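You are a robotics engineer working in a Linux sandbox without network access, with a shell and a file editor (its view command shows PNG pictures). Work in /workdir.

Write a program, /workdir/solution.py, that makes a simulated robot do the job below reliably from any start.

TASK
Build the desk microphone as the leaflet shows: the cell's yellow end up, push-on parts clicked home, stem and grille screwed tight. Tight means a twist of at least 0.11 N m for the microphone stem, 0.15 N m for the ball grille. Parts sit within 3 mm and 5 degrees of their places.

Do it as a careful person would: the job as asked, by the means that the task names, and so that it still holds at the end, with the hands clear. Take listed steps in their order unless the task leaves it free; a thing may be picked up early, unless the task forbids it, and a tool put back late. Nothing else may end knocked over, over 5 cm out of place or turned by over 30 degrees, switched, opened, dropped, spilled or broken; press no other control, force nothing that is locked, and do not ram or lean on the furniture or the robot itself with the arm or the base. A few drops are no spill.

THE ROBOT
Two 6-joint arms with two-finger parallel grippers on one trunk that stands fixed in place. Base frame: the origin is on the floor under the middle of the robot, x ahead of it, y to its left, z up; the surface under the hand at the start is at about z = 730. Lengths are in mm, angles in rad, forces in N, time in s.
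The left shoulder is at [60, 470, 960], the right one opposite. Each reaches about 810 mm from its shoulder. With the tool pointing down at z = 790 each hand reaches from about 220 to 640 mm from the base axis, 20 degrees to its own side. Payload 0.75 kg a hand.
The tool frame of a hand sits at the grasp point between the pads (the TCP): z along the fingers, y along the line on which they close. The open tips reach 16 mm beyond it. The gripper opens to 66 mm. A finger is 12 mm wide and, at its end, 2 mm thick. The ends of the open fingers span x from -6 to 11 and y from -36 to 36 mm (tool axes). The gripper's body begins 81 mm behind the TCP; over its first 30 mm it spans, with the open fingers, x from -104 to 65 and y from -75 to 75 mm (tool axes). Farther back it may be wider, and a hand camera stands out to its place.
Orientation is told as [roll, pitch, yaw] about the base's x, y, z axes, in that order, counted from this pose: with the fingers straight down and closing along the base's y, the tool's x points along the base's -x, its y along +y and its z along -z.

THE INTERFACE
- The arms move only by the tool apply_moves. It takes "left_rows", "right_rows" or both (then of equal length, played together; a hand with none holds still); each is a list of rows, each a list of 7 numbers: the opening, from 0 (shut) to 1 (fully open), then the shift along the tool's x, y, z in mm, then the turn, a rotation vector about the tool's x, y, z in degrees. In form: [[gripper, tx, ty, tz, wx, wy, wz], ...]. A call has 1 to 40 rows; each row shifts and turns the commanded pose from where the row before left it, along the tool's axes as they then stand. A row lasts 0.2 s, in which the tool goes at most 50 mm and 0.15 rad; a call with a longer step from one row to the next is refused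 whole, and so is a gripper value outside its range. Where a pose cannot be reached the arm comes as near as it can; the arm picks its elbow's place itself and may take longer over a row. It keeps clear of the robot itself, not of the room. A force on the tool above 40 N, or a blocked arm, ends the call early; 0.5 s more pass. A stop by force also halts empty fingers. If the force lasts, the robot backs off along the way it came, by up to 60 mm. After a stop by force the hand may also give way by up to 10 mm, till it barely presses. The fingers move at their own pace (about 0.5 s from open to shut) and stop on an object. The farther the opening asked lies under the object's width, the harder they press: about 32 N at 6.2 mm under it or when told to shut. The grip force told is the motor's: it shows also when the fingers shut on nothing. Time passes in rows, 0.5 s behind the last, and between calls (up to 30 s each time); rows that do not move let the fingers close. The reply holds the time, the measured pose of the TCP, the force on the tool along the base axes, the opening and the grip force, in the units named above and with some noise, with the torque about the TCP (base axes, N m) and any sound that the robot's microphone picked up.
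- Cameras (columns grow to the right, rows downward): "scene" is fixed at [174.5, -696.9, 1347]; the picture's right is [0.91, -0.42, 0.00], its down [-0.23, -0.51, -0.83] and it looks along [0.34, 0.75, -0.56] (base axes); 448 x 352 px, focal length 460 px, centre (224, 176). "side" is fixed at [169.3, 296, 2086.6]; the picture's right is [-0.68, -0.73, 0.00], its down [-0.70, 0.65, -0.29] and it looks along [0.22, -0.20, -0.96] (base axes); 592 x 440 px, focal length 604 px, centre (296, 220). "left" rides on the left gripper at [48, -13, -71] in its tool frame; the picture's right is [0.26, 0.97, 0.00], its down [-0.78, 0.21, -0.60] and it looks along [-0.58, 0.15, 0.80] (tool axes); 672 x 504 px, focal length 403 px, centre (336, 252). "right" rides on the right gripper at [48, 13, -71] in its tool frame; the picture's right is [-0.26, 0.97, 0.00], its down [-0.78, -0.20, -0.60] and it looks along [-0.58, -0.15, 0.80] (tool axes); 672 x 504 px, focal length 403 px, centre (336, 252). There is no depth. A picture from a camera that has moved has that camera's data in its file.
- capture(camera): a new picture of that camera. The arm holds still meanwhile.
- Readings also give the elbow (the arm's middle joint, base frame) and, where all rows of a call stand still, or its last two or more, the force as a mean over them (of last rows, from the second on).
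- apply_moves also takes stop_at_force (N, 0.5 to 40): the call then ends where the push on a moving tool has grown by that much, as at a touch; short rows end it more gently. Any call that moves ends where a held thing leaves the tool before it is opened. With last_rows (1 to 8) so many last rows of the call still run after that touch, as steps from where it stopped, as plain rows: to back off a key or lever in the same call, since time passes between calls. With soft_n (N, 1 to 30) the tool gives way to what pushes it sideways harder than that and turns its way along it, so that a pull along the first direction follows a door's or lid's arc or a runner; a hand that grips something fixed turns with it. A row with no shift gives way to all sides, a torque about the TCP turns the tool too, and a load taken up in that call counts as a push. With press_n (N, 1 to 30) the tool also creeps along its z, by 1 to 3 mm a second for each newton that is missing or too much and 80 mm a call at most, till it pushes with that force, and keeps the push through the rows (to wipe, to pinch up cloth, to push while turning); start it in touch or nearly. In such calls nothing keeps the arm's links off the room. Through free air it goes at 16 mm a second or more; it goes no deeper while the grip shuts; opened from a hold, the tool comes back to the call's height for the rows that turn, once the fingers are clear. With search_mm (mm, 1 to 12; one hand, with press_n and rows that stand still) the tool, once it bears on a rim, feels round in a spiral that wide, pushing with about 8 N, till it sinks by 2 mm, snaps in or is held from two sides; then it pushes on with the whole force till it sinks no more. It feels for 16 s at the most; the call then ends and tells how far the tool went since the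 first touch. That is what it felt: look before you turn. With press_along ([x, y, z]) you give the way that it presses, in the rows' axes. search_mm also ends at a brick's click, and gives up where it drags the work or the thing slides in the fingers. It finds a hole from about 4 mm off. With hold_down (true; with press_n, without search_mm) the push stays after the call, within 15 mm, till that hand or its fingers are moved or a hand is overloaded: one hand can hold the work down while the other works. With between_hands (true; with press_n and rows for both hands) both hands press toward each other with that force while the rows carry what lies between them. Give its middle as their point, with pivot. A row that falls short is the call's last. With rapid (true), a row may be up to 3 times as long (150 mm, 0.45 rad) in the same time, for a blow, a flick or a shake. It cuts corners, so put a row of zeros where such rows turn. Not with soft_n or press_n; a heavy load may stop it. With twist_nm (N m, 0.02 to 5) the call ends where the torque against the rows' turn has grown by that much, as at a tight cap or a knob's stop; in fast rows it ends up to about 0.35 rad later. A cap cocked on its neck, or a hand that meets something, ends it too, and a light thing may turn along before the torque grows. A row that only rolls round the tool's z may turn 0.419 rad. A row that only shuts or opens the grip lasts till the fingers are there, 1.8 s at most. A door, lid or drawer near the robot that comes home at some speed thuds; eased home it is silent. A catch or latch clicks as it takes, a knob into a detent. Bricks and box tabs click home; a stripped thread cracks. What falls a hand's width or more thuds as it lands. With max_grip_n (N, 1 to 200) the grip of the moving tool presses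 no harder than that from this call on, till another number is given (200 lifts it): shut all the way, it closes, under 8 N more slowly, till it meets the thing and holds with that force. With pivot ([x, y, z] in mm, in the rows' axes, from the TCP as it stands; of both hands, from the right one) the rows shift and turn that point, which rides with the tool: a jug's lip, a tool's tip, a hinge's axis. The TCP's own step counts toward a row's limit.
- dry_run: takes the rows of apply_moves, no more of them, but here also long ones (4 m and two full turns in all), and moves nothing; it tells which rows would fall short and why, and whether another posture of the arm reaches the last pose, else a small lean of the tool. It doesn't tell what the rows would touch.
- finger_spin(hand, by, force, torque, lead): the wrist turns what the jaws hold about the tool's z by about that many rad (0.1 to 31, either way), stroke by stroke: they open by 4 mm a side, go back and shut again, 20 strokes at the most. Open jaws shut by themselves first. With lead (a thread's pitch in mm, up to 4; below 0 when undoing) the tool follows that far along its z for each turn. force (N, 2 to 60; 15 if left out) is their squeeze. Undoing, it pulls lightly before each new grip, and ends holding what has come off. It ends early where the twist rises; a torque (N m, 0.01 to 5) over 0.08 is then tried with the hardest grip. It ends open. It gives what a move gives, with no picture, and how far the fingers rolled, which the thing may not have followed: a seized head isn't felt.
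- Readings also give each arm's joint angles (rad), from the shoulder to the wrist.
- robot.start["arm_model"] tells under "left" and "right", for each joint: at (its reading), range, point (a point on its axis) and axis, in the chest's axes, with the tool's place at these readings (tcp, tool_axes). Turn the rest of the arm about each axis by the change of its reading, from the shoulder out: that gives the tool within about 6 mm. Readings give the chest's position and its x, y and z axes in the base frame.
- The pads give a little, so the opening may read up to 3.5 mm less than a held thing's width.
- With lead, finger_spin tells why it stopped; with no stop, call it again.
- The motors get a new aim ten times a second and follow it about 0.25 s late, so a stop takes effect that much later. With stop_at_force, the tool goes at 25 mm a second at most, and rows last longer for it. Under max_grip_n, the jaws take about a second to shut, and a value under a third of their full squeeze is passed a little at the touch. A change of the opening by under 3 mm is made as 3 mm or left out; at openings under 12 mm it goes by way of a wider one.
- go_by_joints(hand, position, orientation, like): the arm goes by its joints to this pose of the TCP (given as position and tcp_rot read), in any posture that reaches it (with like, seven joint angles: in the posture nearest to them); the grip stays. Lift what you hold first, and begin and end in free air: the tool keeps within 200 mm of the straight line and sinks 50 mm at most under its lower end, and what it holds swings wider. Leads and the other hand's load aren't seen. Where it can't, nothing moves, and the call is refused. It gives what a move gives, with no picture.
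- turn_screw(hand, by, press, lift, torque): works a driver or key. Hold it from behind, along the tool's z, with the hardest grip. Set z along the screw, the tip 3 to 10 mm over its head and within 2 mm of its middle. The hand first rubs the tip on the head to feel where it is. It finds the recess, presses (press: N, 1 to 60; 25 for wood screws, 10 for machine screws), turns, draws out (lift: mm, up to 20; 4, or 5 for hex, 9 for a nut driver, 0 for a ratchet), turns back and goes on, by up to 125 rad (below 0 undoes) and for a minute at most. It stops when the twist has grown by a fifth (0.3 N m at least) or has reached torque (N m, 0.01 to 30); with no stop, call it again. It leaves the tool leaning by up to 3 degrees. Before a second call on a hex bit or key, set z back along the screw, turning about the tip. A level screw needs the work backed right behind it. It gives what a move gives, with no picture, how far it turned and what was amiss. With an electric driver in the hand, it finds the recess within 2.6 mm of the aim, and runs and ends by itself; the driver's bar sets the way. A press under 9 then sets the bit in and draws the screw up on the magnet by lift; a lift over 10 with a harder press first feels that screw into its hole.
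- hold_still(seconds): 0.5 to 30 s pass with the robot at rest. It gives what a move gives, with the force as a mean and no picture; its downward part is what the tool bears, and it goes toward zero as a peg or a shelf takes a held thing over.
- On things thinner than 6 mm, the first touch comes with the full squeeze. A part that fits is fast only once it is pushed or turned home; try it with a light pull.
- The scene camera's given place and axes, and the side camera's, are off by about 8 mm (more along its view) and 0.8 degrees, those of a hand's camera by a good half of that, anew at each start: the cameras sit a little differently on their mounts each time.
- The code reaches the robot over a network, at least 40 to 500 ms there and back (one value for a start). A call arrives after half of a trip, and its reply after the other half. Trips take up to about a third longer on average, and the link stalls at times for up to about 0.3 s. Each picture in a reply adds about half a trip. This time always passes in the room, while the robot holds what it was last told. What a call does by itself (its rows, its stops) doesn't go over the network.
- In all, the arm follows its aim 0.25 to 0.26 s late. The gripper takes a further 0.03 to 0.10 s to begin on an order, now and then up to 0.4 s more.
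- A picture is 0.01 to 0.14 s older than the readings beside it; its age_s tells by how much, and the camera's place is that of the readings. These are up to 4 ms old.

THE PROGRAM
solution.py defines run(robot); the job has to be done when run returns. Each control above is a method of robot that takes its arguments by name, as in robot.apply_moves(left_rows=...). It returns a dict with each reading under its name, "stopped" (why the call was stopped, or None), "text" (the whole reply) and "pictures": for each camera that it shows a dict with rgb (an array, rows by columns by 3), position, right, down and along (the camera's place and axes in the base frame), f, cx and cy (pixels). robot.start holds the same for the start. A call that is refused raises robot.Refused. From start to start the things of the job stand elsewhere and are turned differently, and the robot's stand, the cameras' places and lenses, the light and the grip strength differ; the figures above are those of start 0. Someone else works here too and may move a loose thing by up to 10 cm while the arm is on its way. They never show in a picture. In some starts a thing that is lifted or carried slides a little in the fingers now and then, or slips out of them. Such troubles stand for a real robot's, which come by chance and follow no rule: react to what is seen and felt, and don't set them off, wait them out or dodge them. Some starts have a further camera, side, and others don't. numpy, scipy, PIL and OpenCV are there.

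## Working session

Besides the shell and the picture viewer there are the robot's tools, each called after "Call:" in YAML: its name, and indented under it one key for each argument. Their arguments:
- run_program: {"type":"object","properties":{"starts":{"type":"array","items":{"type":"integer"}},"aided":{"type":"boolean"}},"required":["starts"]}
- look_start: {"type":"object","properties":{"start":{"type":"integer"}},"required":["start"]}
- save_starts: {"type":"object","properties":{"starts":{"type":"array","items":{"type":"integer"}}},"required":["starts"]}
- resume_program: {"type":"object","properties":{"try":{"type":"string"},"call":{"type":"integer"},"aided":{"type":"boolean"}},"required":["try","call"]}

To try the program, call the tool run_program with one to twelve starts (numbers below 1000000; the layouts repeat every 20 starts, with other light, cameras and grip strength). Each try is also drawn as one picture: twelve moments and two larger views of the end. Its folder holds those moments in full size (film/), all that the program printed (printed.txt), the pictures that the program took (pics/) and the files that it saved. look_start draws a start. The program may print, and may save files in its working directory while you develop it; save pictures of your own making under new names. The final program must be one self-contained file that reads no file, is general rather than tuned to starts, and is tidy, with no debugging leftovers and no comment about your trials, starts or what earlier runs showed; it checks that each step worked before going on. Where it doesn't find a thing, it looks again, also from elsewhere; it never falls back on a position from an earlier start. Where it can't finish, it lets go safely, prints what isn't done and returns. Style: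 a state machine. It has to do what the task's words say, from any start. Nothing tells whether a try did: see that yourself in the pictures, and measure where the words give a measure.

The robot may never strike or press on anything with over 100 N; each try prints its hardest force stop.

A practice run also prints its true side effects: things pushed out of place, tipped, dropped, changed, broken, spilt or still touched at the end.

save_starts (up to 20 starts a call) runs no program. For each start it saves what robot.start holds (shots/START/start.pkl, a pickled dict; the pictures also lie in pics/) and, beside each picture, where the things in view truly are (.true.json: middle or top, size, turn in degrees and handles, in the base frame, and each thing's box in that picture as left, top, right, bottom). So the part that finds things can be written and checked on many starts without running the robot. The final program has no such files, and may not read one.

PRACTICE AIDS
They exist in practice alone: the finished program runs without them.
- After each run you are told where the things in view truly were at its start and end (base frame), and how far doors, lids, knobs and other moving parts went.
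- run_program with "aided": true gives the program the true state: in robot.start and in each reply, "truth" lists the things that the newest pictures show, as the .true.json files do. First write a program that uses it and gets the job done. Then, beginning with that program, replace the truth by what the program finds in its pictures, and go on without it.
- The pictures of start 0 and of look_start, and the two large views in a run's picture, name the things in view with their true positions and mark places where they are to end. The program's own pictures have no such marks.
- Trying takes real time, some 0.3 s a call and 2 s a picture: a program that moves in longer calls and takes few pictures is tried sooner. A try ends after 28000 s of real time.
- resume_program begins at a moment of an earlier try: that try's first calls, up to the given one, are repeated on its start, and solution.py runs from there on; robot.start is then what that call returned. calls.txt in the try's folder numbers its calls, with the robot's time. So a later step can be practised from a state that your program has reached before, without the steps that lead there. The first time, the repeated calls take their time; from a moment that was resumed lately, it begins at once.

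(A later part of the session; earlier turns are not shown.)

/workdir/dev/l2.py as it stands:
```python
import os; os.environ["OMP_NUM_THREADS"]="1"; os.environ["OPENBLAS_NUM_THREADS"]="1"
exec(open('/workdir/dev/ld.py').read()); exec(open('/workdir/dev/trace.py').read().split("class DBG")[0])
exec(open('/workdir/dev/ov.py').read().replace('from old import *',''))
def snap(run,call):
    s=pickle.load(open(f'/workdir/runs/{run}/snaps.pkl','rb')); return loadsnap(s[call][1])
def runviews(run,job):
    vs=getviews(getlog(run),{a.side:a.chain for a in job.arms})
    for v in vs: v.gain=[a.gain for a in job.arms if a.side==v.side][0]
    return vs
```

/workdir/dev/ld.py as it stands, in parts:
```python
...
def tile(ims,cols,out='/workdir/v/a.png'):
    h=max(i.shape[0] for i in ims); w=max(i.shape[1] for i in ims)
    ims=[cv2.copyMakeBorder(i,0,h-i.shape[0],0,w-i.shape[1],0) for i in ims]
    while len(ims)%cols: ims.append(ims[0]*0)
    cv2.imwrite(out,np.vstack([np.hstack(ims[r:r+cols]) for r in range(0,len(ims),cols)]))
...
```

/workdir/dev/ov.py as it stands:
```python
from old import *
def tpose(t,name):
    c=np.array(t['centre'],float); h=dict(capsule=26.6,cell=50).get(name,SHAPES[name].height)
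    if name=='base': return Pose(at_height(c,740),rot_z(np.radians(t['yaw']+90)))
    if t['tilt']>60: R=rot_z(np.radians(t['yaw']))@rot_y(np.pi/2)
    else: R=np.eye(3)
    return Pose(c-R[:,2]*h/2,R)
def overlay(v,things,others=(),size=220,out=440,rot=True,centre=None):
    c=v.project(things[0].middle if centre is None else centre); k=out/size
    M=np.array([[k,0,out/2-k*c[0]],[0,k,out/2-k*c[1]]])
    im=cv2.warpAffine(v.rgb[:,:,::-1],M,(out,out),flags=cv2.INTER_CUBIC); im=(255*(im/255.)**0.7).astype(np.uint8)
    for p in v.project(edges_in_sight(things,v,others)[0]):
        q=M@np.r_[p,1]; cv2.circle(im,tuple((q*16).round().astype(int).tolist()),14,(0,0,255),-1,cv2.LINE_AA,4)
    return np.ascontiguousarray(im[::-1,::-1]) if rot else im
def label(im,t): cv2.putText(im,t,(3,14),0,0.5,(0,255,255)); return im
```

Call:
resume_program:
  try: "049_start117"
  call: 194
  aided: true

```text
start 117: the program ran to its end; ended at 279 s after 3 calls; force stops 0; side effects: none; picture: runs/051_start117/film.png
truly, at the start (base frame, mm): microphone cell middle [335.0, 12.0, 765.0], turned 163.0 degrees; channel colour ring middle [501.0, -388.0, 745.0], turned -66.0 degrees; gain wheel knob middle [526.0, 166.0, 748.0], turned -60.0 degrees; talk button cap middle [317.0, -81.0, 748.0], turned 135.0 degrees; microphone stem middle [447.0, 238.0, 750.0], turned 39.0 degrees; microphone barrel middle [413.0, 169.0, 756.0], turned -43.0 degrees; ball grille middle [375.0, -224.0, 768.0], turned -100.0 degrees; microphone capsule middle [299.0, -39.0, 753.0], turned -105.0 degrees; microphone base middle [423.0, -100.0, 758.0], turned -90.0 degrees; microphone work board middle [478.0, -100.0, 750.0], turned -90.0 degrees; microphone leaflet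 middle [642.0, -100.0, 873.0], turned -90.0 degrees
truly, at the end (base frame, mm): microphone cell middle [277.0, 216.0, 765.0], turned 163.0 degrees; channel colour ring middle [501.0, -388.0, 745.0], turned -66.0 degrees; gain wheel knob middle [526.0, 166.0, 748.0], turned -60.0 degrees; talk button cap middle [269.0, -167.0, 748.0], turned 15.0 degrees; microphone stem middle [449.0, 236.0, 750.0], turned -51.0 degrees; microphone barrel middle [402.0, 157.0, 756.0], turned -133.0 degrees; ball grille middle [375.0, -224.0, 768.0], turned -100.0 degrees; microphone capsule middle [254.0, -84.0, 753.0], turned -74.0 degrees; microphone base middle [309.0, 12.0, 758.0], turned -12.0 degrees; microphone work board middle [478.0, -100.0, 750.0], turned -90.0 degrees; microphone leaflet middle [642.0, -100.0, 873.0], turned -90.0 degrees
ne barrel', 'centre': [402.0, 157.0, 756.0], 'size': [32.0, 32.0, 87.0], 'yaw': -133.0, 'tilt': 90, 'foot_top_z': [734.0, 778.0]}, {'name': 'ball grille', 'centre': [375.0, -224.0, 768.0], 'size': [49.0, 49.0, 56.0], 'yaw': -100.0, 'tilt': 0, 'foot_top_z': [740.0, 795.0]}, {'name': 'microphone capsule', 'centre': [254.0, -84.0, 753.0], 'size': [24.0, 24.0, 27.0], 'yaw': -74.0, 'tilt': 0, 'foot_top_z': [740.0, 767.0]}, {'name': 'microphone base', 'centre': [309.0, 12.0, 758.0], 'size': [140.0, 140.0, 36.0], 'yaw': -12.0, 'tilt': 0, 'foot_top_z': [740.0, 776.0]}, {'name': 'microphone work board', 'centre': [478.0, -100.0, 750.0], 'size': [760.0, 530.0, 40.0], 'yaw': -90.0, 'tilt': 0, 'foot_top_z': [730.0, 770.0]}, {'name': 'microphone leaflet', 'centre': [642.0, -100.0, 873.0], 'size': [420.0, 193.0, 265.0], 'yaw': -90.0, 'tilt': 0, 'foot_top_z': [740.0, 1005.0]}]
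[{'name': 'microphone cell', 'centre': [277.0, 216.0, 765.0], 'size': [14.0, 14.0, 50.0], 'yaw': 163.0, 'tilt': 0, 'foot_top_z': [740.0, 790.0]}, {'name': 'channel colour ring', 'centre': [501.0, -388.0, 745.0], 'size': [35.0, 35.0, 10.0], 'yaw': -66.0, 'tilt': 0, 'foot_top_z': [740.0, 750.0]}, {'name': 'gain wheel knob', 'centre': [526.0, 166.0, 748.0], 'size': [22.0, 22.0, 17.0], 'yaw': -60.0, 'tilt': 0, 'foot_top_z': [740.0, 757.0]}, {'name': 'talk button cap', 'centre': [269.0, -167.0, 748.0], 'size': [22.0, 22.0, 16.0], 'yaw': 15.0, 'tilt': 0, 'foot_top_z': [740.0, 756.0]}, {'name': 'microphone stem', 'centre': [449.0, 236.0, 750.0], 'size': [21.0, 21.0, 72.0], 'yaw': -51.0, 'tilt': 90, 'foot_top_z': [737.0, 763.0]}, {'name': 'microphone barrel', 'centre': [402.0, 157.0, 756.0], 'size': [32.0, 32.0, 87.0], 'yaw': -133.0, 'tilt': 90, 'foot_top_z': [734.0, 778.0]}, {'name': 'ball grille', 'centre': [375.0, -224.0, 768.0], 'size': [49.0, 49.0, 56.0], 'yaw': -100.0, 'tilt': 0, 'foot_top_z': [740.0, 795.0]}, {'name': 'microphone capsule', 'centre': [254.0, -84.0, 753.0], 'size': [24.0, 24.0, 27.0], 'yaw': -74.0, 'tilt': 0, 'foot_top_z': [740.0, 767.0]}, {'name': 'microphone base', 'centre': [309.0, 12.0, 758.0], 'size': [140.0, 140.0, 36.0], 'yaw': -12.0, 'tilt': 0, 'foot_top_z': [740.0, 776.0]}, {'name': 'microphone work board', 'centre': [478.0, -100.0, 750.0], 'size': [760.0, 530.0, 40.0], 'yaw': -90.0, 'tilt': 0, 'foot_top_z': [730.0, 770.0]}, {'name': 'microphone leaflet', 'centre': [642.0, -100.0, 873.0], 'size': [420.0, 193.0, 265.0], 'yaw': -90.0, 'tilt': 0, 'foot_top_z': [740.0, 1005.0]}]
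```

```bash
cd /workdir; cut -c1-200 runs/051_start117/printed.txt | head -24; ls runs/051_start117/pics | tail; python - <<'E'
exec(open('/workdir/dev/l2.py').read())
fs=sorted(glob.glob('/workdir/runs/051_start117/pics/*.png'))[-3:]
tile([cv2.imread(f) for f in fs],2)
E
cat src/h_space.py src/i_plan.py
```

```text
stopped None
clock 278.8
left_position [249.4, 424.9, 1017.2]
left_tcp_rot [0.01, 0.005, -0.202]
left_ft_force [0.9, -0.8, 0.6]
left_wrist_torque [0.06, 0.05, 0.13]
left_width 46.5
left_grasp_force 0.1
left_joint angles [0.244, -0.538, 0.0, 2.213, -0.01, 1.473, 0.044]
left_elbow [-40.1, 494.9, 1248.2]
right_position [265.8, 73.3, 789.8]
right_tcp_rot [-0.007, -0.265, 1.351]
right_ft_force [0.6, 0.8, -3.9]
right_wrist_torque [0.08, 0.02, -0.05]
right_width 15.8
right_grasp_force 0.0
right_joint angles [1.197, 0.831, 0.0, 1.211, 0.045, 0.838, -0.18]
right_elbow [155.1, -226.0, 1118.0]
right joints allow a turn about the tool's z of [3.142, -2.793]
chest position [0.1, -0.0, 960.0]
chest axes [[1.0, 0.0, 0.0], [0.0, 1.0, 0.0], [0.0, 0.0, 1.0]]
truth [{'name': 'microphone cell', 'centre': [277.0, 216.0, 765.0], 'size': [14.0, 14.0, 50.0], 'yaw': 163.0, 'tilt': 0, 'foot_top_z': [740.0, 790.0]}, {'name': 'channel colour ring', 'centre': [501.0
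[{'name': 'microphone cell', 'centre': [277.0, 216.0, 765.0], 'size': [14.0, 14.0, 50.0], 'yaw': 163.0, 'tilt': 0, 'foot_top_z': [740.0, 790.0]}, {'name': 'channel colour ring', 'centre': [501.0, -388
225_scene.json
225_scene.png
226_left.json
226_left.png
227_right.json
227_right.png


# -------------------------------------------------------------- free space

FOREARM_RADIUS = 45.0
PARK = (250, 420, 1020, 0, 0, -15)


def left_or_mirrored(arm, x, y, z, roll, pitch, yaw):
    """The joints for a TCP pose given for the left arm, which the right one mirrors."""
    mirror = -arm.chain.sign
    return arm.chain.joints(vec(x, mirror * y, z), tool_axes(mirror * roll, pitch, mirror * yaw))


def segment_distance(points, a, b):
    share = np.sum((points - a) * (b - a), -1) / (norm(b - a) ** 2 + 1e-9)
    return norm(points - a - np.clip(share, 0, 1)[..., None] * (b - a))


def hand_corners(opening):
    """The corners of convex solids that enclose the fingers, the camera, the gripper's two parts and the wrist."""
    fingers = np.vstack([finger_corners(opening, depth) * (1, side, 1) for depth in (0, 97) for side in (1, -1)])
    boxes = (((28, 68), (-34, 34), (-95, -57)), ((-36, 32), (-76, 76), (-125, -81)),
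             ((-104, -30), (-38, 38), (-145, -92)), ((-45, 45), (-45, 45), (-240, -125)))
    return [fingers, *(np.array(list(itertools.product(*box)), float) for box in boxes)]


def prism_corners(thing):
    ends = [revolve(vec(thing.shape.radius * 1.05, z), np.arange(8) * np.pi / 4) for z in (0, thing.shape.height)]
    return thing.pose.p + np.vstack(ends) @ thing.pose.R.T


def arm_points(arm, rolls=(0,)):
    """Points on an arm's hand, at these further rolls of the wrist, and on its forearm."""
    (p, R), joints, _ = arm.chain.links(arm.q)
    hand = np.vstack([np.linspace(a, b, 4) for corners in hand_corners(arm.width)
                      for a, b in itertools.combinations(corners[ConvexHull(corners).vertices], 2)])
    forearm = np.linspace(joints[2], joints[3], 10)[:, None] + FOREARM_RADIUS * np.vstack([np.eye(3), -np.eye(3)])
    return np.vstack([*(p + hand @ (R @ rot_z(roll)).T for roll in rolls), *forearm])


def descent(point, R, height=40):
    """The poses at both ends of a way straight down onto a point."""
    return [Pose(point, R), Pose(point + UP * height, R)]


def strain(q):
    """How badly a posture lends itself to fine steering."""
    if not within_limits(q, 0.2) or q[2] < 0.7 or q[4] < 0.3:
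        return np.inf
    return 6 * max(0, 1.2 - q[2]) ** 2 + 4 * max(0, 0.8 - q[4]) ** 2 + 0.15 * q[3] ** 2 + 0.03 * q[5] ** 2


class Space:
    """The room that an arm has among some points, at an opening of its fingers and with what they hold."""

    def __init__(self, chain, points, opening, held=None):
        self.chain, self.points = chain, points
        self.corners = hand_corners(opening) + ([prism_corners(held)] if held else [])
        self.planes = [np.unique(ConvexHull(corners).equations.round(5), axis=0) for corners in self.corners]

    def clearance(self, q, skim=0.0):
        """The least gap; the fingers and what they hold may be nearer to the mat by `skim`."""
        (p, R), joints, _ = self.chain.links(q)
        local = (self.points - p) @ R
        local = local[norm(local + 70 * UP) < 240]
        gaps = [np.min(np.max(local @ planes[:, :3].T + planes[:, 3], 1), initial=99) for planes in self.planes]
        heights = [p[2] + np.min(corners @ R[2]) - BOARD_Z + allowance
                   for corners, allowance in zip(self.corners, (skim, 0, 0, 0, 0, skim))]
        return min(*gaps, *heights, segment_distance(self.points, joints[2], joints[3]).min() - FOREARM_RADIUS)

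    def posture(self, poses, tip, yaws=range(0, 360, 15)):
        """The least cost of putting the tip at all these poses, turned by one yaw, and the first one's axes."""
        options = []
        for yaw in map(rot_z, np.radians(yaws)):
            postures = [self.chain.joints(p - yaw @ R @ tip, yaw @ R) for p, R in poses]
            options.append((max(map(strain, postures)), yaw @ poses[0].R, postures))
        best = (np.inf, poses[0].R)
        for cost, axes, postures in sorted(options, key=lambda option: option[0]):
            if cost >= best[0]:
                break
            gap = min(self.clearance(q, 35) for q in postures)
            cost += 3 * max(0, 1 - gap / 25) ** 2 if gap > 3 else np.inf
            best = min(best, (cost, axes), key=lambda option: option[0])
        return best

    def raised(self, q, height):
        """The posture with the same tool axes higher up, drawn toward the shoulder if need be."""
        p, R = self.chain.tool(q)
        for pull in range(0, 200, 20):
            higher = self.chain.joints(p + UP * height + pull * unit(at_height(self.chain.shoulder - p, 0)), R)
            if within_limits(higher, 0.05) and higher[2] > min(q[2], 0.7) - 0.05 and norm(higher - q) < 1.5:
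                return higher
        return q

    def route(self, start, end, park):
        """Joint stops of the shortest way, of a few raised ones, that keeps its distance."""
        def shortfall(stops):
            worst = 0.0
            for a, b in zip([start, *stops], stops):
                for q in np.linspace(a, b, int(np.abs(b - a) @ vec(22, 22, 16, 9, 9, 5)) + 2)[1:]:
                    p = self.chain.tool(q).p
                    wanted = min(30, *(gap + norm(p - place) / 4 for gap, place in ends)) - 5
                    worst = max(worst, wanted - self.clearance(q))
                    if worst > least:
                        return worst
            return worst

        ends = [(self.clearance(q), self.chain.tool(q).p) for q in (start, end)]
        least, best = 12.0, None
        for via in ([], [park]):
            for up, down in sorted(itertools.product((0, 50, 110, 180), repeat=2), key=sum):
                stops = [self.raised(start, up)] * (up > 0) + via + [self.raised(end, down)] * (down > 0) + [end]
                lack = shortfall(stops)
                if lack <= 0:
                    return stops
                if lack < least:
                    least, best = lack, stops
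        if best is None:
            raise Trouble(f"the {self.chain.side} arm has no clear way")
        return best


# ---------------------------------------------------------------- planning

# The parts in the leaflet's order.  Levels are those of a part's bottom over its carrier's: where
# it meets the carrier, where it rests once it is led in, and where it is home.  Grips are heights
# on the part, for taking it standing and lying; the finger ends go past them by `bite`.  `slants`
# bound the hand's lean, in degrees, while it fits the part.
Part = namedtuple("Part", "carrier place meets rests home grips bite slants fixing")
PARTS = {
    "cap": Part("base", POSTS["talk post"][:2], 32.0, 26.0, 25.0, (9, 9), 5, (-42, 42), "click"),
    "knob": Part("base", POSTS["gain post"][:2], 35.3, 26.8, 25.5, (9, 9), 5, (-42, 42), "click"),
    "stem": Part("base", POSTS["stud"][:2], 36.0, 29.0, 24.0, (51, 52), 6, (-6, 6), "screw"),
    "barrel": Part("stem", (0, 0), 72.0, 65.0, 60.0, (69, 53), 5, (-6, 6), "click"),
    "cell": Part("barrel", (0, 0), 87.0, 58.0, 44.0, (37, 38), 4, (-52, 52), "drop"),
    "ring": Part("barrel", (0, 0), 94.0, 60.0, 60.0, (7, 6), 3.5, (-37, 37), "drop"),
    "capsule": Part("barrel", (0, 0), 94.0, 81.5, 81.0, (16, 15), 5, (-42, 42), "click"),
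    "grille": Part("barrel", (0, 0), 109.5, 74.2, 70.0, (31.4, 31.4), 7, (-52, -10), "screw"),
}
BASE_RADIUS, FINGER_ROOM = SHAPES["base"].radius, 16.0
LEANS = (0, -15, -25, -35, 20)           # degrees of pitch; below 0 the camera's side is the lower one

Grasp = namedtuple("Grasp", "cost arm point R tip opening")
Place = namedtuple("Place", "cost kind point R")         # where the grip goes: "seat", "stand" or "lay"
NOWHERE = Place(np.inf, None, None, None)


def cheapest(options, default=None):
    return min((option for option in options if option.cost < np.inf), key=lambda o: o.cost, default=default)


def slant(held):
    """How far, in degrees, the hand leans when the thing in it is upright."""
    return np.degrees(np.arctan2(held.pose.R[0, 2], -held.pose.R[2, 2]))


def righting(held, direction=UP):
    """Tool axes, of yaw zero, that point the held thing's top in a direction."""
    return swing(DOWNWARD @ held.pose.R[:, 2], direction) @ DOWNWARD


class World:
    """Where things are, and what follows from that for grasps, places and ways."""

    def __init__(self, arms, board):
        self.arms, self.board = arms, board
        self.things, self.fitted, self.berth, self.builder = {}, ["base"], None, None
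        self.tried = []         # the grasps that were aimed at since a thing was last picked up
        self.used = []          # the names of the things that were set down, and the spots

    @property
    def assembly(self):
        return [self.things[name] for name in self.fitted]

    @property
    def stud(self):
        return self.things["base"].pieces[1].pose.p

    @property
    def lean(self):
        """How far, in degrees, the barrel with all that it carries stands from upright."""
        return np.degrees(norm(self.things["barrel"].pose.R[:2, 2])) if "barrel" in self.fitted else 0.0

    def besides(self, *names):
        return [thing for name, thing in self.things.items() if name not in names]

    def partner(self, arm):
        return self.arms[1 - self.arms.index(arm)]

    def seat(self, name, level):
        """The pose of a part that is at this level over its place."""
        part = PARTS[name]
        return placed(self.things[part.carrier].pose, Pose(vec(*part.place, level), np.eye(3)))

    def mount(self, name):
        self.things[name] = Thing(name, self.seat(name, PARTS[name].home))
        self.fitted = self.fitted + [name] * (name not in self.fitted)

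    def unmount(self, name):
        del self.things[name]
        self.fitted = self.fitted[:-1]

    def restack(self):
        """Puts all fitted parts exactly at their places on the base."""
        for name in self.fitted[1:]:
            self.mount(name)

    def shift_assembly(self, shift):
        for thing in self.assembly:
            thing.pose = Pose(thing.pose.p + at_height(shift, 0), thing.pose.R)

    def foreseen(self, name):
        """The world as it will be when this part's turn has come."""
        world = copy.copy(self)
        world.things = {key: Thing(key, thing.pose) for key, thing in self.things.items()}
        world.shift_assembly(self.berth - self.stud)
        for earlier in itertools.takewhile(lambda other: other != name, PARTS):
            if earlier not in world.fitted:
                world.mount(earlier)
        return world

    def points(self, *without, axis=None):
        """Points on all obstacles, leaving out the named things and what lies about an upright axis."""
        clouds = [skin_of([thing], 400 if thing.name == "base" else 100)[0] for thing in self.besides(*without)]
        points = np.vstack([self.board.points, *clouds])
        return points if axis is None else points[norm((points - axis)[:, :2]) > 30]

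    def space(self, arm, **leaving_out):
        points = np.vstack([self.points(**leaving_out), arm_points(self.partner(arm))])
        return Space(arm.chain, points, arm.width, arm.held)

    def reach(self, points, tip, opening, arms, leans=(*LEANS, -45), without=()):
        """The best way for an empty hand to put its tip at all these points, with the same axes."""
        obstacles, options = self.points(*without, axis=points[0]), []
        for arm, lean in itertools.product(arms, leans):
            poses = [pose for point in points for pose in descent(point, tool_axes(pitch=lean), 25)]
            cost, R = Space(arm.chain, obstacles, opening).posture(poses, tip)
            radial = abs(unit(points[-1] - points[0]) @ unit(at_height(points[0] - arm.chain.shoulder, 0)))
            options.append(Grasp(cost + 0.4 * (lean / 35) ** 2 - radial, arm, points[0], R, tip, opening))
        if cheapest(options) is None:
            raise Trouble("the work is out of the hand's reach")
        return cheapest(options)

    def grasps(self, thing):
        """The ways to take a thing: for each arm and lean, the best yaw.  About a lying one the hand may also roll."""
        part, axis, points = PARTS[thing.name], thing.pose.R[:, 2], self.points(thing.name)
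        lying = abs(axis[2]) < 0.5
        point = thing.point(part.grips[int(lying)])
        room = point[2] - prism_corners(thing)[:, 2].min()
        leans = np.radians((19, 28, 40, -40, 0) if lying else LEANS if axis[2] > 0 else (40, -40))
        rolls = np.radians((0, 13, -13, 26, -26) if lying else (0,))
        for arm, spare in itertools.product(self.arms, (FINGER_ROOM, 9)):
            opening = min(2 * thing.shape.radius + spare, FULL_OPENING)
            space = Space(arm.chain, points, opening)
            for lean, roll in itertools.product(leans, rolls):
                axes = turn(EX * roll) @ rot_y(lean) @ DOWNWARD
                bite = min(part.bite, (room - 1.5 - np.abs(axes[2, :2]) @ (5, opening / 2)) / -axes[2, 2])
                if roll and bite < 2:
                    continue
                tip = vec(0.5 if part.fixing == "screw" and not lying else 3, 0, FINGER_END - bite)
                for yaws in [[np.degrees(bearing(axis * end))] for end in (1, -1)] if lying else [range(0, 360, 15)]:
                    cost, R = space.posture(descent(point, axes), tip, yaws)
                    repeats = sum(old.arm is arm and norm(rotvec(old.R.T @ R)) < 0.3 for old in self.tried)
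                    cost += 1.07 * lean ** 2 + 40 * abs(roll) + 0.1 * (FINGER_ROOM - spare) + 3 * max(0, repeats - 1)
                    yield Grasp(cost, arm, point, R, tip, opening)

    def plan(self, thing, kinds=("seat", "stand", "lay")):
        """The grasp that gets a thing furthest along, with the whole cost; None if there is none."""
        best, sequels = None, {}
        for grasp in sorted(self.grasps(thing), key=lambda grasp: grasp.cost):
            limit = best.cost if best else np.inf
            if grasp.cost >= limit:
                break
            held = Thing(thing.name, relative(Pose(grasp.point - grasp.R @ grasp.tip, grasp.R), thing.pose))
            place = self.destination(grasp.arm, held, grasp.tip, kinds, limit - grasp.cost, sequels)
            best = cheapest([grasp._replace(cost=grasp.cost + place.cost), *filter(None, [best])])
        return best

    def destination(self, arm, held, tip, kinds, limit=np.inf, sequels=None):
        """The best place for a thing held at `tip`: its seat, or a spot to take it from anew."""
        name, part, shape = held.name, PARTS[held.name], held.shape
        grip, opening = (tip - held.pose.p) @ held.pose.R[:, 2], min(2 * shape.radius + FINGER_ROOM, FULL_OPENING)
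        best, sequels = NOWHERE, {} if sequels is None else sequels
        if "seat" in kinds and part.slants[0] < slant(held) < part.slants[1]:
            point = self.seat(name, part.rests + grip).p
            space = Space(arm.chain, self.points(name, axis=point), opening)
            cost, R = space.posture(descent(point, righting(held), part.meets - part.rests + 10), tip)
            best = Place(cost, "seat", point, R)
        axis = DOWNWARD @ held.pose.R[:, 2]
        level = vec(np.copysign(0.97, axis[0]), 0, np.clip(axis[2], -0.26, 0.26) * (axis[2] < -0.7))
        tilt = np.radians(np.clip(abs(slant(held)) - 36, 0, 16)) * (grip < 35)      # a squat part rights itself
        rests = (("stand", 3, vec(np.copysign(np.sin(tilt), axis[0]), 0, np.cos(tilt)), grip + shape.radius * tilt),
                 ("lay", 12, unit(level), shape.radius + 2))
        for kind, penalty, direction, height in rests:
            if kind not in kinds or axis @ direction < 0.3 or min(best.cost, limit) < penalty:
                continue
            space = Space(arm.chain, self.points(name), opening)
            for nuisance, spot in self.spots(arm, held):
                if penalty + nuisance >= min(best.cost, limit):
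                    break
                poses = descent(spot + UP * height, righting(held, direction))
                if kind == "lay":
                    poses += descent(poses[0].p, tool_axes(pitch=28, yaw=np.degrees(bearing(direction))))
                cost, R = space.posture(poses, tip)
                cost += penalty + nuisance
                if kind == "stand" and cost < min(best.cost, limit):
                    if tuple(spot) not in sequels:
                        sequels[tuple(spot)] = self.foreseen(name).plan(Thing(name, Pose(spot, np.eye(3))), ["seat"])
                    cost += sequels[tuple(spot)].cost if sequels[tuple(spot)] else np.inf
                best = cheapest([best, Place(cost, kind, spot + UP * height, R)], NOWHERE)
        return best

    def spots(self, arm, thing):
        """Free places on the mat, well apart, with the nuisance of using each, least first."""
        places, base = GRID[::3, ::3][self.board.inset[::3, ::3] > 35], self.things["base"].pose.p[:2]
        gap = cKDTree(self.points(thing.name)[:, :2]).query(places)[0] - thing.shape.radius
        lane = segment_distance(places, base, base + (self.berth - self.stud)[:2]) - thing.shape.radius
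        own, builder = (norm(places - one.chain.shoulder[:2]) for one in (arm, self.builder))
        fitter = builder if PARTS[thing.name].slants[0] > -10 else np.minimum(own, builder)
        apart = norm(places - self.berth[:2])
        nuisance = (np.maximum(0, 80 - gap) / 40) ** 2 + np.abs(apart - 170) / 150 \
            + np.maximum(0, own - 520) / 150 + np.maximum(0, fitter - 480) / 50
        nuisance += 2 * sum(norm(places - spot[:2]) < 40 for name, spot in self.used if name == thing.name)
        usable, chosen = (gap > 25) & (lane > BASE_RADIUS + 28) & (apart > 115), []
        for i in sorted(np.flatnonzero(usable), key=lambda i: nuisance[i]):
            if len(chosen) < 24 and all(norm(places[i] - spot[:2]) > 45 for _, spot in chosen):
                chosen.append((nuisance[i], at_height(places[i], BOARD_Z)))
        return chosen

    def in_lane(self, points, shifts):
        """For each shift of the base, whether it would come near any of these points."""
        base, points = self.things["base"].pose.p[:2], points[:, None, :2]
        near = segment_distance(points, base, base + shifts[:, :2]) < BASE_RADIUS + 20
        return (near & (np.sum((points - base) * shifts[:, :2], -1) > 0)).any(0)

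    def choose_berth(self):
        """Where the stud is to be, so that the builder's hand can stand upright over it and the other can help."""
        long_parts = [thing for thing in self.besides() if thing.name in ("stem", "barrel")]
        self.builder = min(self.arms, key=lambda arm: sum(norm(t.middle - arm.chain.shoulder) for t in long_parts))
        centres = GRID[::2, ::2][(self.board.inset[::2, ::2] >= BASE_RADIUS) & (GRID[::2, ::2, 0] > TRUNK_FRONT + 85)]
        shifts = np.vstack([np.zeros(2), centres - self.things["base"].pose.p[:2]])
        studs = self.stud[:2] + shifts
        near, far = (norm(studs - arm.chain.shoulder[:2]) for arm in (self.builder, self.partner(self.builder)))
        shifts, studs, near, far = (values[(near < 525) & (far < 660)] for values in (shifts, studs, near, far))
        cost = np.maximum(0, near - 495) / 25 + np.maximum(0, far - 540) / 60 + norm(shifts) / 300
        cost += np.where(self.in_lane(self.board.fittings, shifts), np.inf, 0.5 * (norm(shifts) > 0))
        for thing in self.besides(*self.fitted):
            cost += 1.5 * self.in_lane(skin_of([thing], 60)[0], shifts)
            cost += np.clip((130 - norm(studs - thing.middle[:2])) / 60, 0, 0.5)
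        if not np.isfinite(cost).any():
            raise Trouble("there is no place for the base within reach of both hands")
        self.berth = at_height(studs[np.argmin(cost)], self.stud[2])

    def blocker(self):
        """A loose part that is in the base's way, or could not be taken once the base is at its berth."""
        for thing in sorted(self.besides(*self.fitted), key=lambda thing: list(PARTS).index(thing.name)):
            crowded = norm((thing.middle - self.berth)[:2]) < 160
            if (self.in_lane(skin_of([thing], 60)[0], (self.berth - self.stud)[None])[0]
                    or crowded and self.foreseen(thing.name).plan(thing) is None):
                return thing.name
        return None
```

View /workdir/v/a.png

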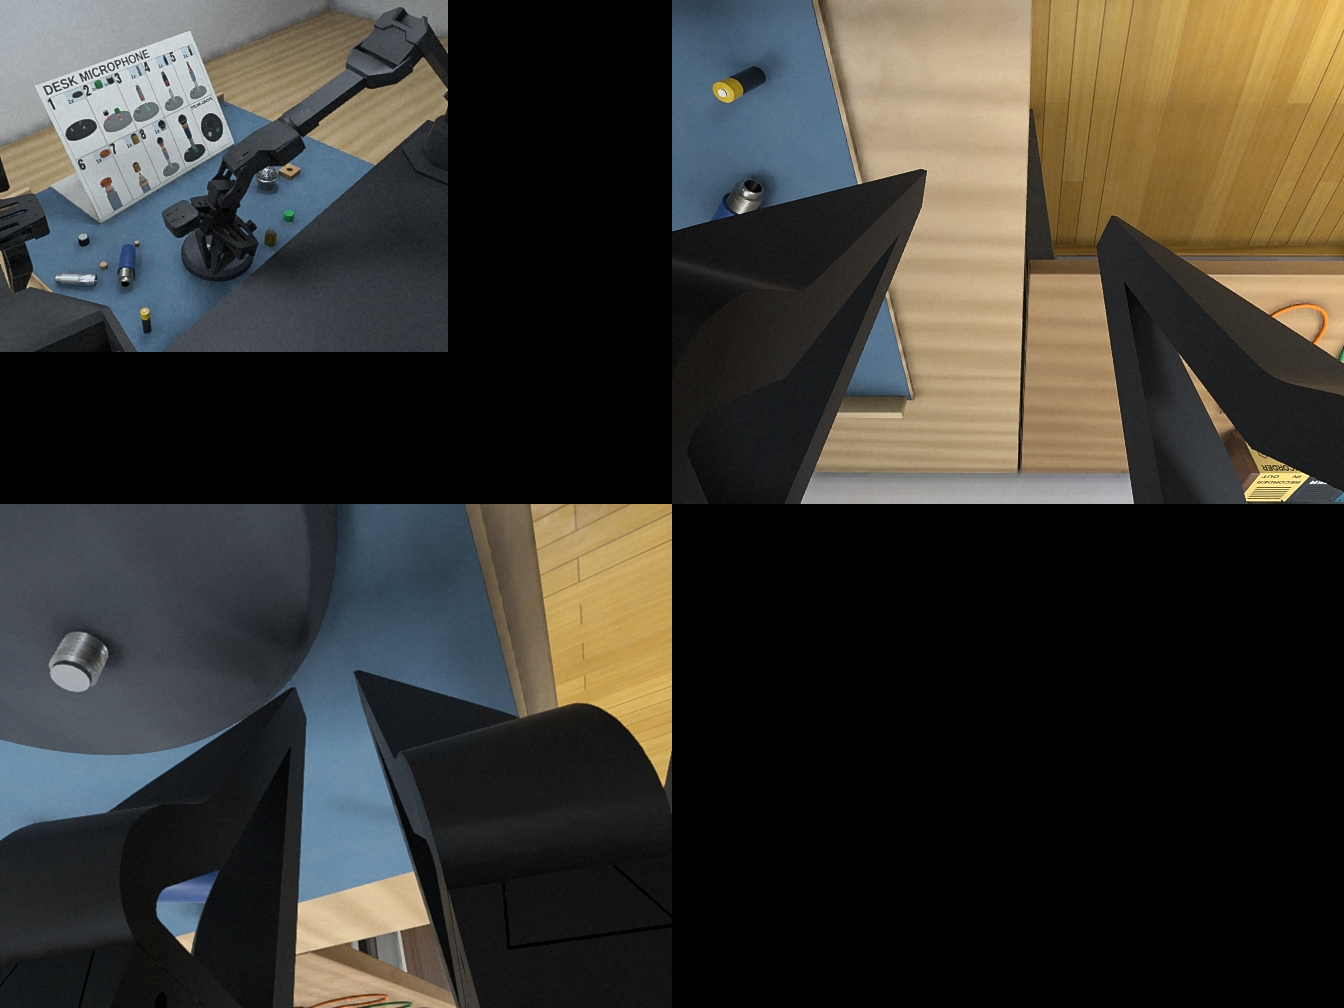

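Call:
resume_program:
  try: "049_start119"
  call: 190

```text
start 119: the program ran to its end; ended at 267 s after 3 calls; force stops 1, the hardest at 40 N; side effects: none; picture: runs/052_start119/film.png
truly, at the start (base frame, mm): microphone cell middle [351.0, 60.0, 765.0], turned 163.0 degrees; channel colour ring middle [422.0, -234.0, 745.0], turned 149.0 degrees; gain wheel knob middle [375.0, 342.0, 741.0], turned 2.0 degrees; talk button cap middle [450.0, 184.0, 748.0], turned -153.0 degrees; microphone stem middle [508.0, 216.0, 750.0], turned 91.0 degrees; microphone barrel middle [430.0, 262.0, 756.0], turned 39.0 degrees; ball grille middle [505.0, -243.0, 768.0], turned -85.0 degrees; microphone capsule middle [405.0, -404.0, 753.0], turned 150.0 degrees; microphone base middle [423.0, -50.0, 758.0], turned -90.0 degrees; microphone work board middle [478.0, -50.0, 750.0], turned -90.0 degrees; microphone leaflet middle [642.0, -50.0, 873.0], turned -90.0 degrees
truly, at the end (base frame, mm): microphone cell middle [320.0, 201.0, 765.0], turned -167.0 degrees; channel colour ring middle [422.0, -234.0, 745.0], turned 149.0 degrees; gain wheel knob middle [375.0, 342.0, 741.0], turned 2.0 degrees; talk button cap middle [276.0, -9.0, 773.0], turned -108.0 degrees; microphone stem middle [505.0, 217.0, 750.0], turned 158.0 degrees; microphone barrel middle [419.0, 275.0, 756.0], turned 128.0 degrees; ball grille middle [505.0, -243.0, 768.0], turned -85.0 degrees; microphone capsule middle [405.0, -404.0, 753.0], turned 150.0 degrees; microphone base middle [277.0, 28.0, 758.0], turned -51.0 degrees; microphone work board middle [478.0, -50.0, 750.0], turned -90.0 degrees
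stopped None
clock 266.9
left_position [365.6, 352.0, 752.1]
left_tcp_rot [0.04, 0.71, -3.025]
left_ft_force [-1.0, 0.1, -4.1]
left_wrist_torque [-0.01, -0.04, 0.06]
left_width 53.9
left_grasp_force 0.0
left_joint angles [0.621, 0.463, 0.0, 2.585, -2.386, 0.639, -0.056]
left_elbow [212.0, 361.2, 1202.0]
right_position [252.9, -423.2, 1017.6]
right_tcp_rot [-0.016, -0.028, 0.279]
right_ft_force [0.9, 0.0, -0.6]
right_wrist_torque [0.03, 0.01, 0.0]
right_width 66.0
right_grasp_force 0.0
right_joint angles [0.253, -0.55, 0.0, 2.22, -0.016, 1.443, -0.026]
right_elbow [-42.0, -495.8, 1246.9]
left joints allow a turn about the tool's z of [2.967, -2.967]
chest position [0.1, -0.2, 960.0]
chest axes [[1.0, 0.0, 0.0], [0.0, 1.0, 0.0], [0.0, 0.0, 1.0]]
stops so far 1, the hardest at 40 N
None
```

```bash
cd /workdir; grep -n -A22 "== fetch knob" runs/050_start119/dbg.txt | cut -c1-220 | head -60; grep -h "search knob" runs/*_start{19,39,59,79}/dbg.txt | cut -c1-150 | awk 'NR%2==1'; python - <<'E'
exec(open('/workdir/dev/l2.py').read())
fs=sorted(glob.glob('/workdir/runs/052_start119/pics/*.png'))[-5:]
print(fs)
tile([cv2.imread(f) for f in fs[:4]],2)
E
```

```text
55: 179 == fetch knob t=247
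56- 179   plan knob left cost 7.0 lean 40 open 38 q [ 0.69  0.7   1.85 -0.51  1.13 -0.52] (2.7s)
57- 184   search knob [371.3 343.8 739.7] ax [-0.043  0.999  0.006] e0.52 c0.59 n192 m0.27 true [375. 342. 741.] tilt 90 yaw 2.0 
58- 184 == choose knob t=256
59: 184 == fetch knob t=256
60- 184   plan knob left cost 6.0 lean 28 open 38 q [0.06 0.48 2.26 1.07 0.58 0.77] (3.0s)
61- 189   search knob [371.1 343.3 739.7] ax [-0.03   0.999 -0.025] e0.52 c0.93 n156 m0.41 true [375. 342. 741.] tilt 90 yaw 2.0 
62- 202   lower l to [371.1 343.8 739.6] miss [-0.5  0.   0.4] n11 trim [  1.7  -1.8  -4.3 -15.6   7.9   3.4] F[-2.2  0.6  0.6] w38.0 
63- 203   shut l knob at [370.6 344.6 739.5] F[-2.4  0.4  3.2] w20.4 grip 28.2 
64- 204   align(hand) x1 knob [ 4.1 -0.2 10.5] ax [-0.893  0.014 -0.451] moved [-0.2 -0.2 -0.7] e0.49 c1.00 n80 m0.36 true [ 5.9 -3.8 10.2] 
65- 204   align(hand) x1 knob [ 3.7 -0.1 10.5] ax [-0.873  0.005 -0.488] moved [-0.5 -0.1 -0.7] e0.54 c0.99 n80 m0.39 true [ 5.9 -3.8 10.2] 
66- 205 == carry knob t=286
67- 205   dest stand [364.  144.  752.4] cost 5.8 slant -63 
68- 205 == set_down knob t=286
69- 208   align(hand) x1 knob [ 4.2 -0.1 10.8] ax [-0.89   0.011 -0.455] moved [0.2 0.2 0.3] e0.51 c0.99 n79 m0.37 true [5.3 2.6 8.1] 
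70- 208   align(hand) x1 knob [ 4.1 -0.  11. ] ax [-0.888  0.013 -0.459] moved [0.  0.2 0.5] e0.51 c0.99 n77 m0.37 true [5.3 2.6 8.1] 
71- 215   lower l to [364. 144. 759.] miss [-0.5 -0.1  0.1] n7 trim [ 0.1  2.1 -5.1  6.9 10.3 -3. ] F[-4.9  2.9  2. ] w20.3 
72- 221   push l 4N miss [ 1.  -0.9  6.4] n6 clicks 1 F[-5.9  1.9 11.4] w20.3 
73- 224 == choose knob t=310
74: 224 == fetch knob t=310
75- 224   plan knob left cost 0.8 lean 0 open 38 q [0.8  0.65 1.66 0.08 0.82 0.  ] 
76- 229   search knob [367.3 143.1 747.8] ax [0. 0. 1.] e0.62 c0.96 n189 m0.52 true [371. 141. 748.] tilt 0 yaw 87.0 
77- 238   lower l to [367.3 143.1 748.3] miss [ 0.1 -0.3  0.5] n7 trim [-1.1  0.5 -0.  -2.9  8.7  1. ] F[ 1.3 -1.3  1.3] w38.0 
78- 239   shut l knob at [365.5 145.  747.5] F[-3.6  3.5  2.8] w20.9 grip 27.7 
79- 240   align(hand) x1 knob [ 2.3  0.2 10.4] ax [-0.007  0.004 -1.   ] moved [ 1.9  0.2 -0. ] e0.53 c0.91 n124 m0.39 true [-1.   1.3  8.9] 
80- 240   align(hand) x1 knob [ 2.1  0.2 10.7] ax [-0.017  0.006 -1.   ] moved [1.7 0.2 0.3] e0.54 c0.90 n125 m0.39 true [-1.   1.3  8.9] 
81- 241 == carry knob t=331
82- 241   dest seat [236.3  47.6 774.7] cost 0.9 slant -0 
83- 241 == offer knob t=331
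84- 245   align(hand) x1 knob [ 2.2  0.2 10.5] ax [-0.012  0.004 -1.   ] moved [-0.  -0.   0.1] e0.52 c0.98 n254 m0.45 true [4.6 2.7 9.2] 
85- 245   align(hand) x1 knob [ 2.3  0.2 10.5] ax [-0.013  0.003 -1.   ] moved [0. 0. 0.] e0.52 c0.98 n252 m0.45 true [4.6 2.7 9.2] 
86- 245   align x2 base [271.3  35.9 751.6] ax [0. 0. 1.] moved [-0.   0.1 -0.1] e0.55 c0.98 n501 m0.51 true [274.  34. 758.] tilt 0 yaw -59.0 
87- 257   lower l to [236.3  47.8 776.9] miss [ 0.  -0.4  0.4] n11 trim [ 0.2  3.2 -4.2 -1.  15.3 -0.3] F[-0.7  0.6  1.3] w20.9 
88- 260   push l 4N miss [-1.   0.2 -0.4] n3 clicks 1 F[-1.3  0.3  2.2] w20.9 
89- 266   push l 14N miss [-0.8 -0.3  3. ] n6 clicks 2 F[-0.6 -1.2 18.5] w20.9 
90- 269 == check knob t=359
91- 274   align x3 base [271.5  35.6 751.1] ax [0. 0. 1.] moved [ 0.2 -0.3 -0.5] e0.54 c0.96 n749 m0.50 true [274.  34. 758.] tilt 0 yaw -59.0 
92- 274   align x1 knob [236.6  47.3 771.8] ax [0. 0. 1.] moved [ 0.1 -0.1 -1.3] e0.60 c0.95 n183 m0.50 true [239.  46. 774.] tilt 0 yaw -34.0 
93- 274 == choose knob t=367
94- 274 == fetch stem t=367
95- 274   plan stem left cost 4.4 lean 28 open 37 q [0.27 0.86 1.34 0.64 1.05 1.15] 
96- 279   search stem [501.5 219.1 749.8] ax [ 0.37   0.929 -0.003] e0.51 c0.98 n319 m0.46 true [505. 217. 750.] tilt 90 yaw 158.0 
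  60   search knob NONE 0.10802777467310577 true [375. 342. 741.] tilt 90 yaw 2.0 (12.0s)
 105   search knob NONE 0.04277273638520731 true [375. 342. 741.] tilt 90 yaw 2.0 
 284   search knob NONE 0.14762285293110244 true [375. 342. 741.] tilt 90 yaw 2.0 (3.4s)
 330   search knob NONE 0.051483954074778175 true [375. 342. 741.] tilt 90 yaw 2.0 
 391   search knob NONE 0.07563912593955986 true [375. 342. 741.] tilt 90 yaw 2.0 (3.4s)
 437   search knob NONE 0.05524921880223616 true [375. 342. 741.] tilt 90 yaw 2.0 
  60   search knob [370.8 343.3 741.5] ax [0. 0. 1.] e0.37 c0.79 n129 m0.24 true [375. 342. 741.] tilt 90 yaw 2.0 (2.4s)
 182   search knob NONE 0.14430649803260515 true [375. 342. 741.] tilt 90 yaw 2.0 
 215   search knob [371.1 344.2 739.7] ax [-0.043  0.999  0.002] e0.49 c0.82 n159 m0.34 true [375. 342. 741.] tilt 90 yaw 2.0 
 247   search knob [370.1 343.5 741.2] ax [0. 0. 1.] e0.35 c0.78 n161 m0.23 true [375. 342. 741.] tilt 90 yaw 2.0 (2.4s)
 258   search knob NONE 0.13649122301705757 true [375. 342. 741.] tilt 90 yaw 2.0 
 291   search knob NONE 0.12938683767628748 true [375. 342. 741.] tilt 90 yaw 2.0 
 324   search knob [371.2 344.1 739.1] ax [-0.033  0.999 -0.003] e0.50 c0.84 n157 m0.35 true [375. 342. 741.] tilt 90 yaw 2.0 
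 356   search knob [371.3 343.3 740.9] ax [0. 0. 1.] e0.35 c0.78 n132 m0.22 true [375. 342. 741.] tilt 90 yaw 2.0 (2.2s)
 367   search knob NONE 0.12870208773694003 true [375. 342. 741.] tilt 90 yaw 2.0 
 400   search knob [371.  344.2 739.7] ax [-0.036  0.999 -0.004] e0.48 c0.82 n155 m0.33 true [375. 342. 741.] tilt 90 yaw 2.0 
 432   search knob [370.6 343.5 739.9] ax [-0.018  1.     0.001] e0.48 c0.71 n179 m0.29 true [375. 342. 741.] tilt 90 yaw 2.0 (2.7s)
 465   search knob [370.3 343.3 740.8] ax [0. 0. 1.] e0.38 c0.76 n126 m0.23 true [375. 342. 741.] tilt 90 yaw 2.0 (2.3s)
 476   search knob [370.7 344.2 739.8] ax [-0.033  0.999  0.005] e0.54 c0.67 n164 m0.31 true [375. 342. 741.] tilt 90 yaw 2.0 
 177   search knob NONE 0.14040532990040297 true [375. 342. 741.] tilt 90 yaw 2.0 
 210   search knob [387.2 271.3 750.7] ax [0. 0. 1.] e0.24 c0.72 n66 m0.12 true [375. 342. 741.] tilt 90 yaw 2.0 
 243   search knob [371.3 343.2 740.4] ax [-0.043  0.999 -0.002] e0.52 c0.32 n186 m0.14 true [375. 342. 741.] tilt 90 yaw 2.0 
 342   search knob [387.7 173.2 750.6] ax [0. 0. 1.] e0.32 c0.68 n201 m0.19 true [391. 168. 751.] tilt 90 yaw -180.0 
 352   search knob [387.6 173.6 750.5] ax [0. 0. 1.] e0.33 c0.67 n202 m0.19 true [391. 168. 751.] tilt 90 yaw -180.0 
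 362   search knob [387.7 173.4 750.4] ax [0. 0. 1.] e0.32 c0.68 n203 m0.19 true [391. 168. 751.] tilt 90 yaw -180.0 
 372   search knob [387.7 173.9 750. ] ax [0. 0. 1.] e0.33 c0.67 n203 m0.20 true [391. 168. 751.] tilt 90 yaw -180.0 
 382   search knob [387.7 172.8 750.7] ax [0. 0. 1.] e0.35 c0.67 n203 m0.20 true [391. 168. 751.] tilt 90 yaw -180.0 
 392   search knob [387.6 173.2 750.5] ax [0. 0. 1.] e0.33 c0.68 n202 m0.19 true [391. 168. 751.] tilt 90 yaw -180.0 
 402   search knob [387.9 173.3 750.8] ax [0. 0. 1.] e0.32 c0.67 n202 m0.19 true [391. 168. 751.] tilt 90 yaw -180.0 
 108   search knob [371.2 343.8 741. ] ax [0. 0. 1.] e0.41 c0.87 n124 m0.29 true [374. 342. 741.] tilt 90 yaw 2.0 (3.9s)
 275   search knob [371.4 344.2 739.8] ax [-0.045  0.999  0.001] e0.47 c0.69 n154 m0.27 true [374. 342. 741.] tilt 90 yaw 2.0 
 321   search knob [382.7 364.8 740.5] ax [0. 0. 1.] e0.58 c0.62 n183 m0.31 true [386. 363. 738.] tilt 180 yaw -20.0 (3.7s)
 521   search knob [404.3 155.2 747.1] ax [ 0.  0. -1.] e0.52 c0.61 n137 m0.26 true [407. 153. 748.] tilt 180 yaw -84.0 
 565   search knob [403.5 147.  750.5] ax [-0.707 -0.707  0.012] e0.61 c0.68 n162 m0.35 true [406. 145. 751.] tilt 90 yaw -45.0 
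 635   search knob [400.3 143.6 750.6] ax [-0.509 -0.861  0.01 ] e0.61 c0.89 n158 m0.45 true [403. 142. 751.] tilt 90 yaw -30.0 
 704   search knob [400.1 143.2 749.7] ax [-0.497 -0.868  0.009] e0.64 c0.87 n159 m0.46 true [403. 142. 751.] tilt 90 yaw -30.0 
 773   search knob [401.4 145.  750.8] ax [-0.515 -0.857  0.011] e0.59 c0.85 n155 m0.42 true [404. 143. 751.] tilt 90 yaw -31.0 
 850   search knob [400.7 143.5 750.4] ax [-0.499 -0.867  0.012] e0.61 c0.90 n159 m0.46 true [403. 142. 751.] tilt 90 yaw -30.0 
 107   search knob NONE 0.2242056296039127 true [375. 342. 741.] tilt 90 yaw 2.0 (5.0s)
 379   search knob NONE 0.23551335762651146 true [375. 342. 741.] tilt 90 yaw 2.0 (4.7s)
 441   search knob NONE 0.2360836892313507 true [375. 342. 741.] tilt 90 yaw 2.0 (4.6s)
 503   search knob [371.2 343.1 739.7] ax [-0.041  0.999 -0.004] e0.46 c0.74 n182 m0.29 true [375. 342. 741.] tilt 90 yaw 2.0 (5.2s)
 552   search knob [320.8 359.8 740.3] ax [ 0.574 -0.819  0.008] e0.51 c0.75 n99 m0.29 true [324. 358. 741.] tilt 86 yaw -145.0 (4.3s)
 593   search knob [368.1 145.2 747.9] ax [0. 0. 1.] e0.61 c0.95 n194 m0.51 true [371. 143. 748.] tilt 0 yaw 126.0 
 107   search knob NONE 0.2636435205494836 true [375. 342. 741.] tilt 90 yaw 2.0 (4.3s)
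 346   search knob [370.8 343.9 739.8] ax [-0.029  1.    -0.002] e0.44 c0.96 n160 m0.36 true [375. 342. 741.] tilt 90 yaw 2.0 
 397   search knob [378.7 370.7 736.5] ax [ 0.  0. -1.] e0.54 c0.91 n188 m0.42 true [383. 368. 738.] tilt 180 yaw 104.0 
 474   search knob [260.1 265.1 747.2] ax [0. 0. 1.] e0.55 c0.95 n188 m0.45 true [264. 264. 748.] tilt 0 yaw -37.0 
['/workdir/runs/052_start119/pics/220_scene.png', '/workdir/runs/052_start119/pics/221_left.png', '/workdir/runs/052_start119/pics/222_right.png']
```

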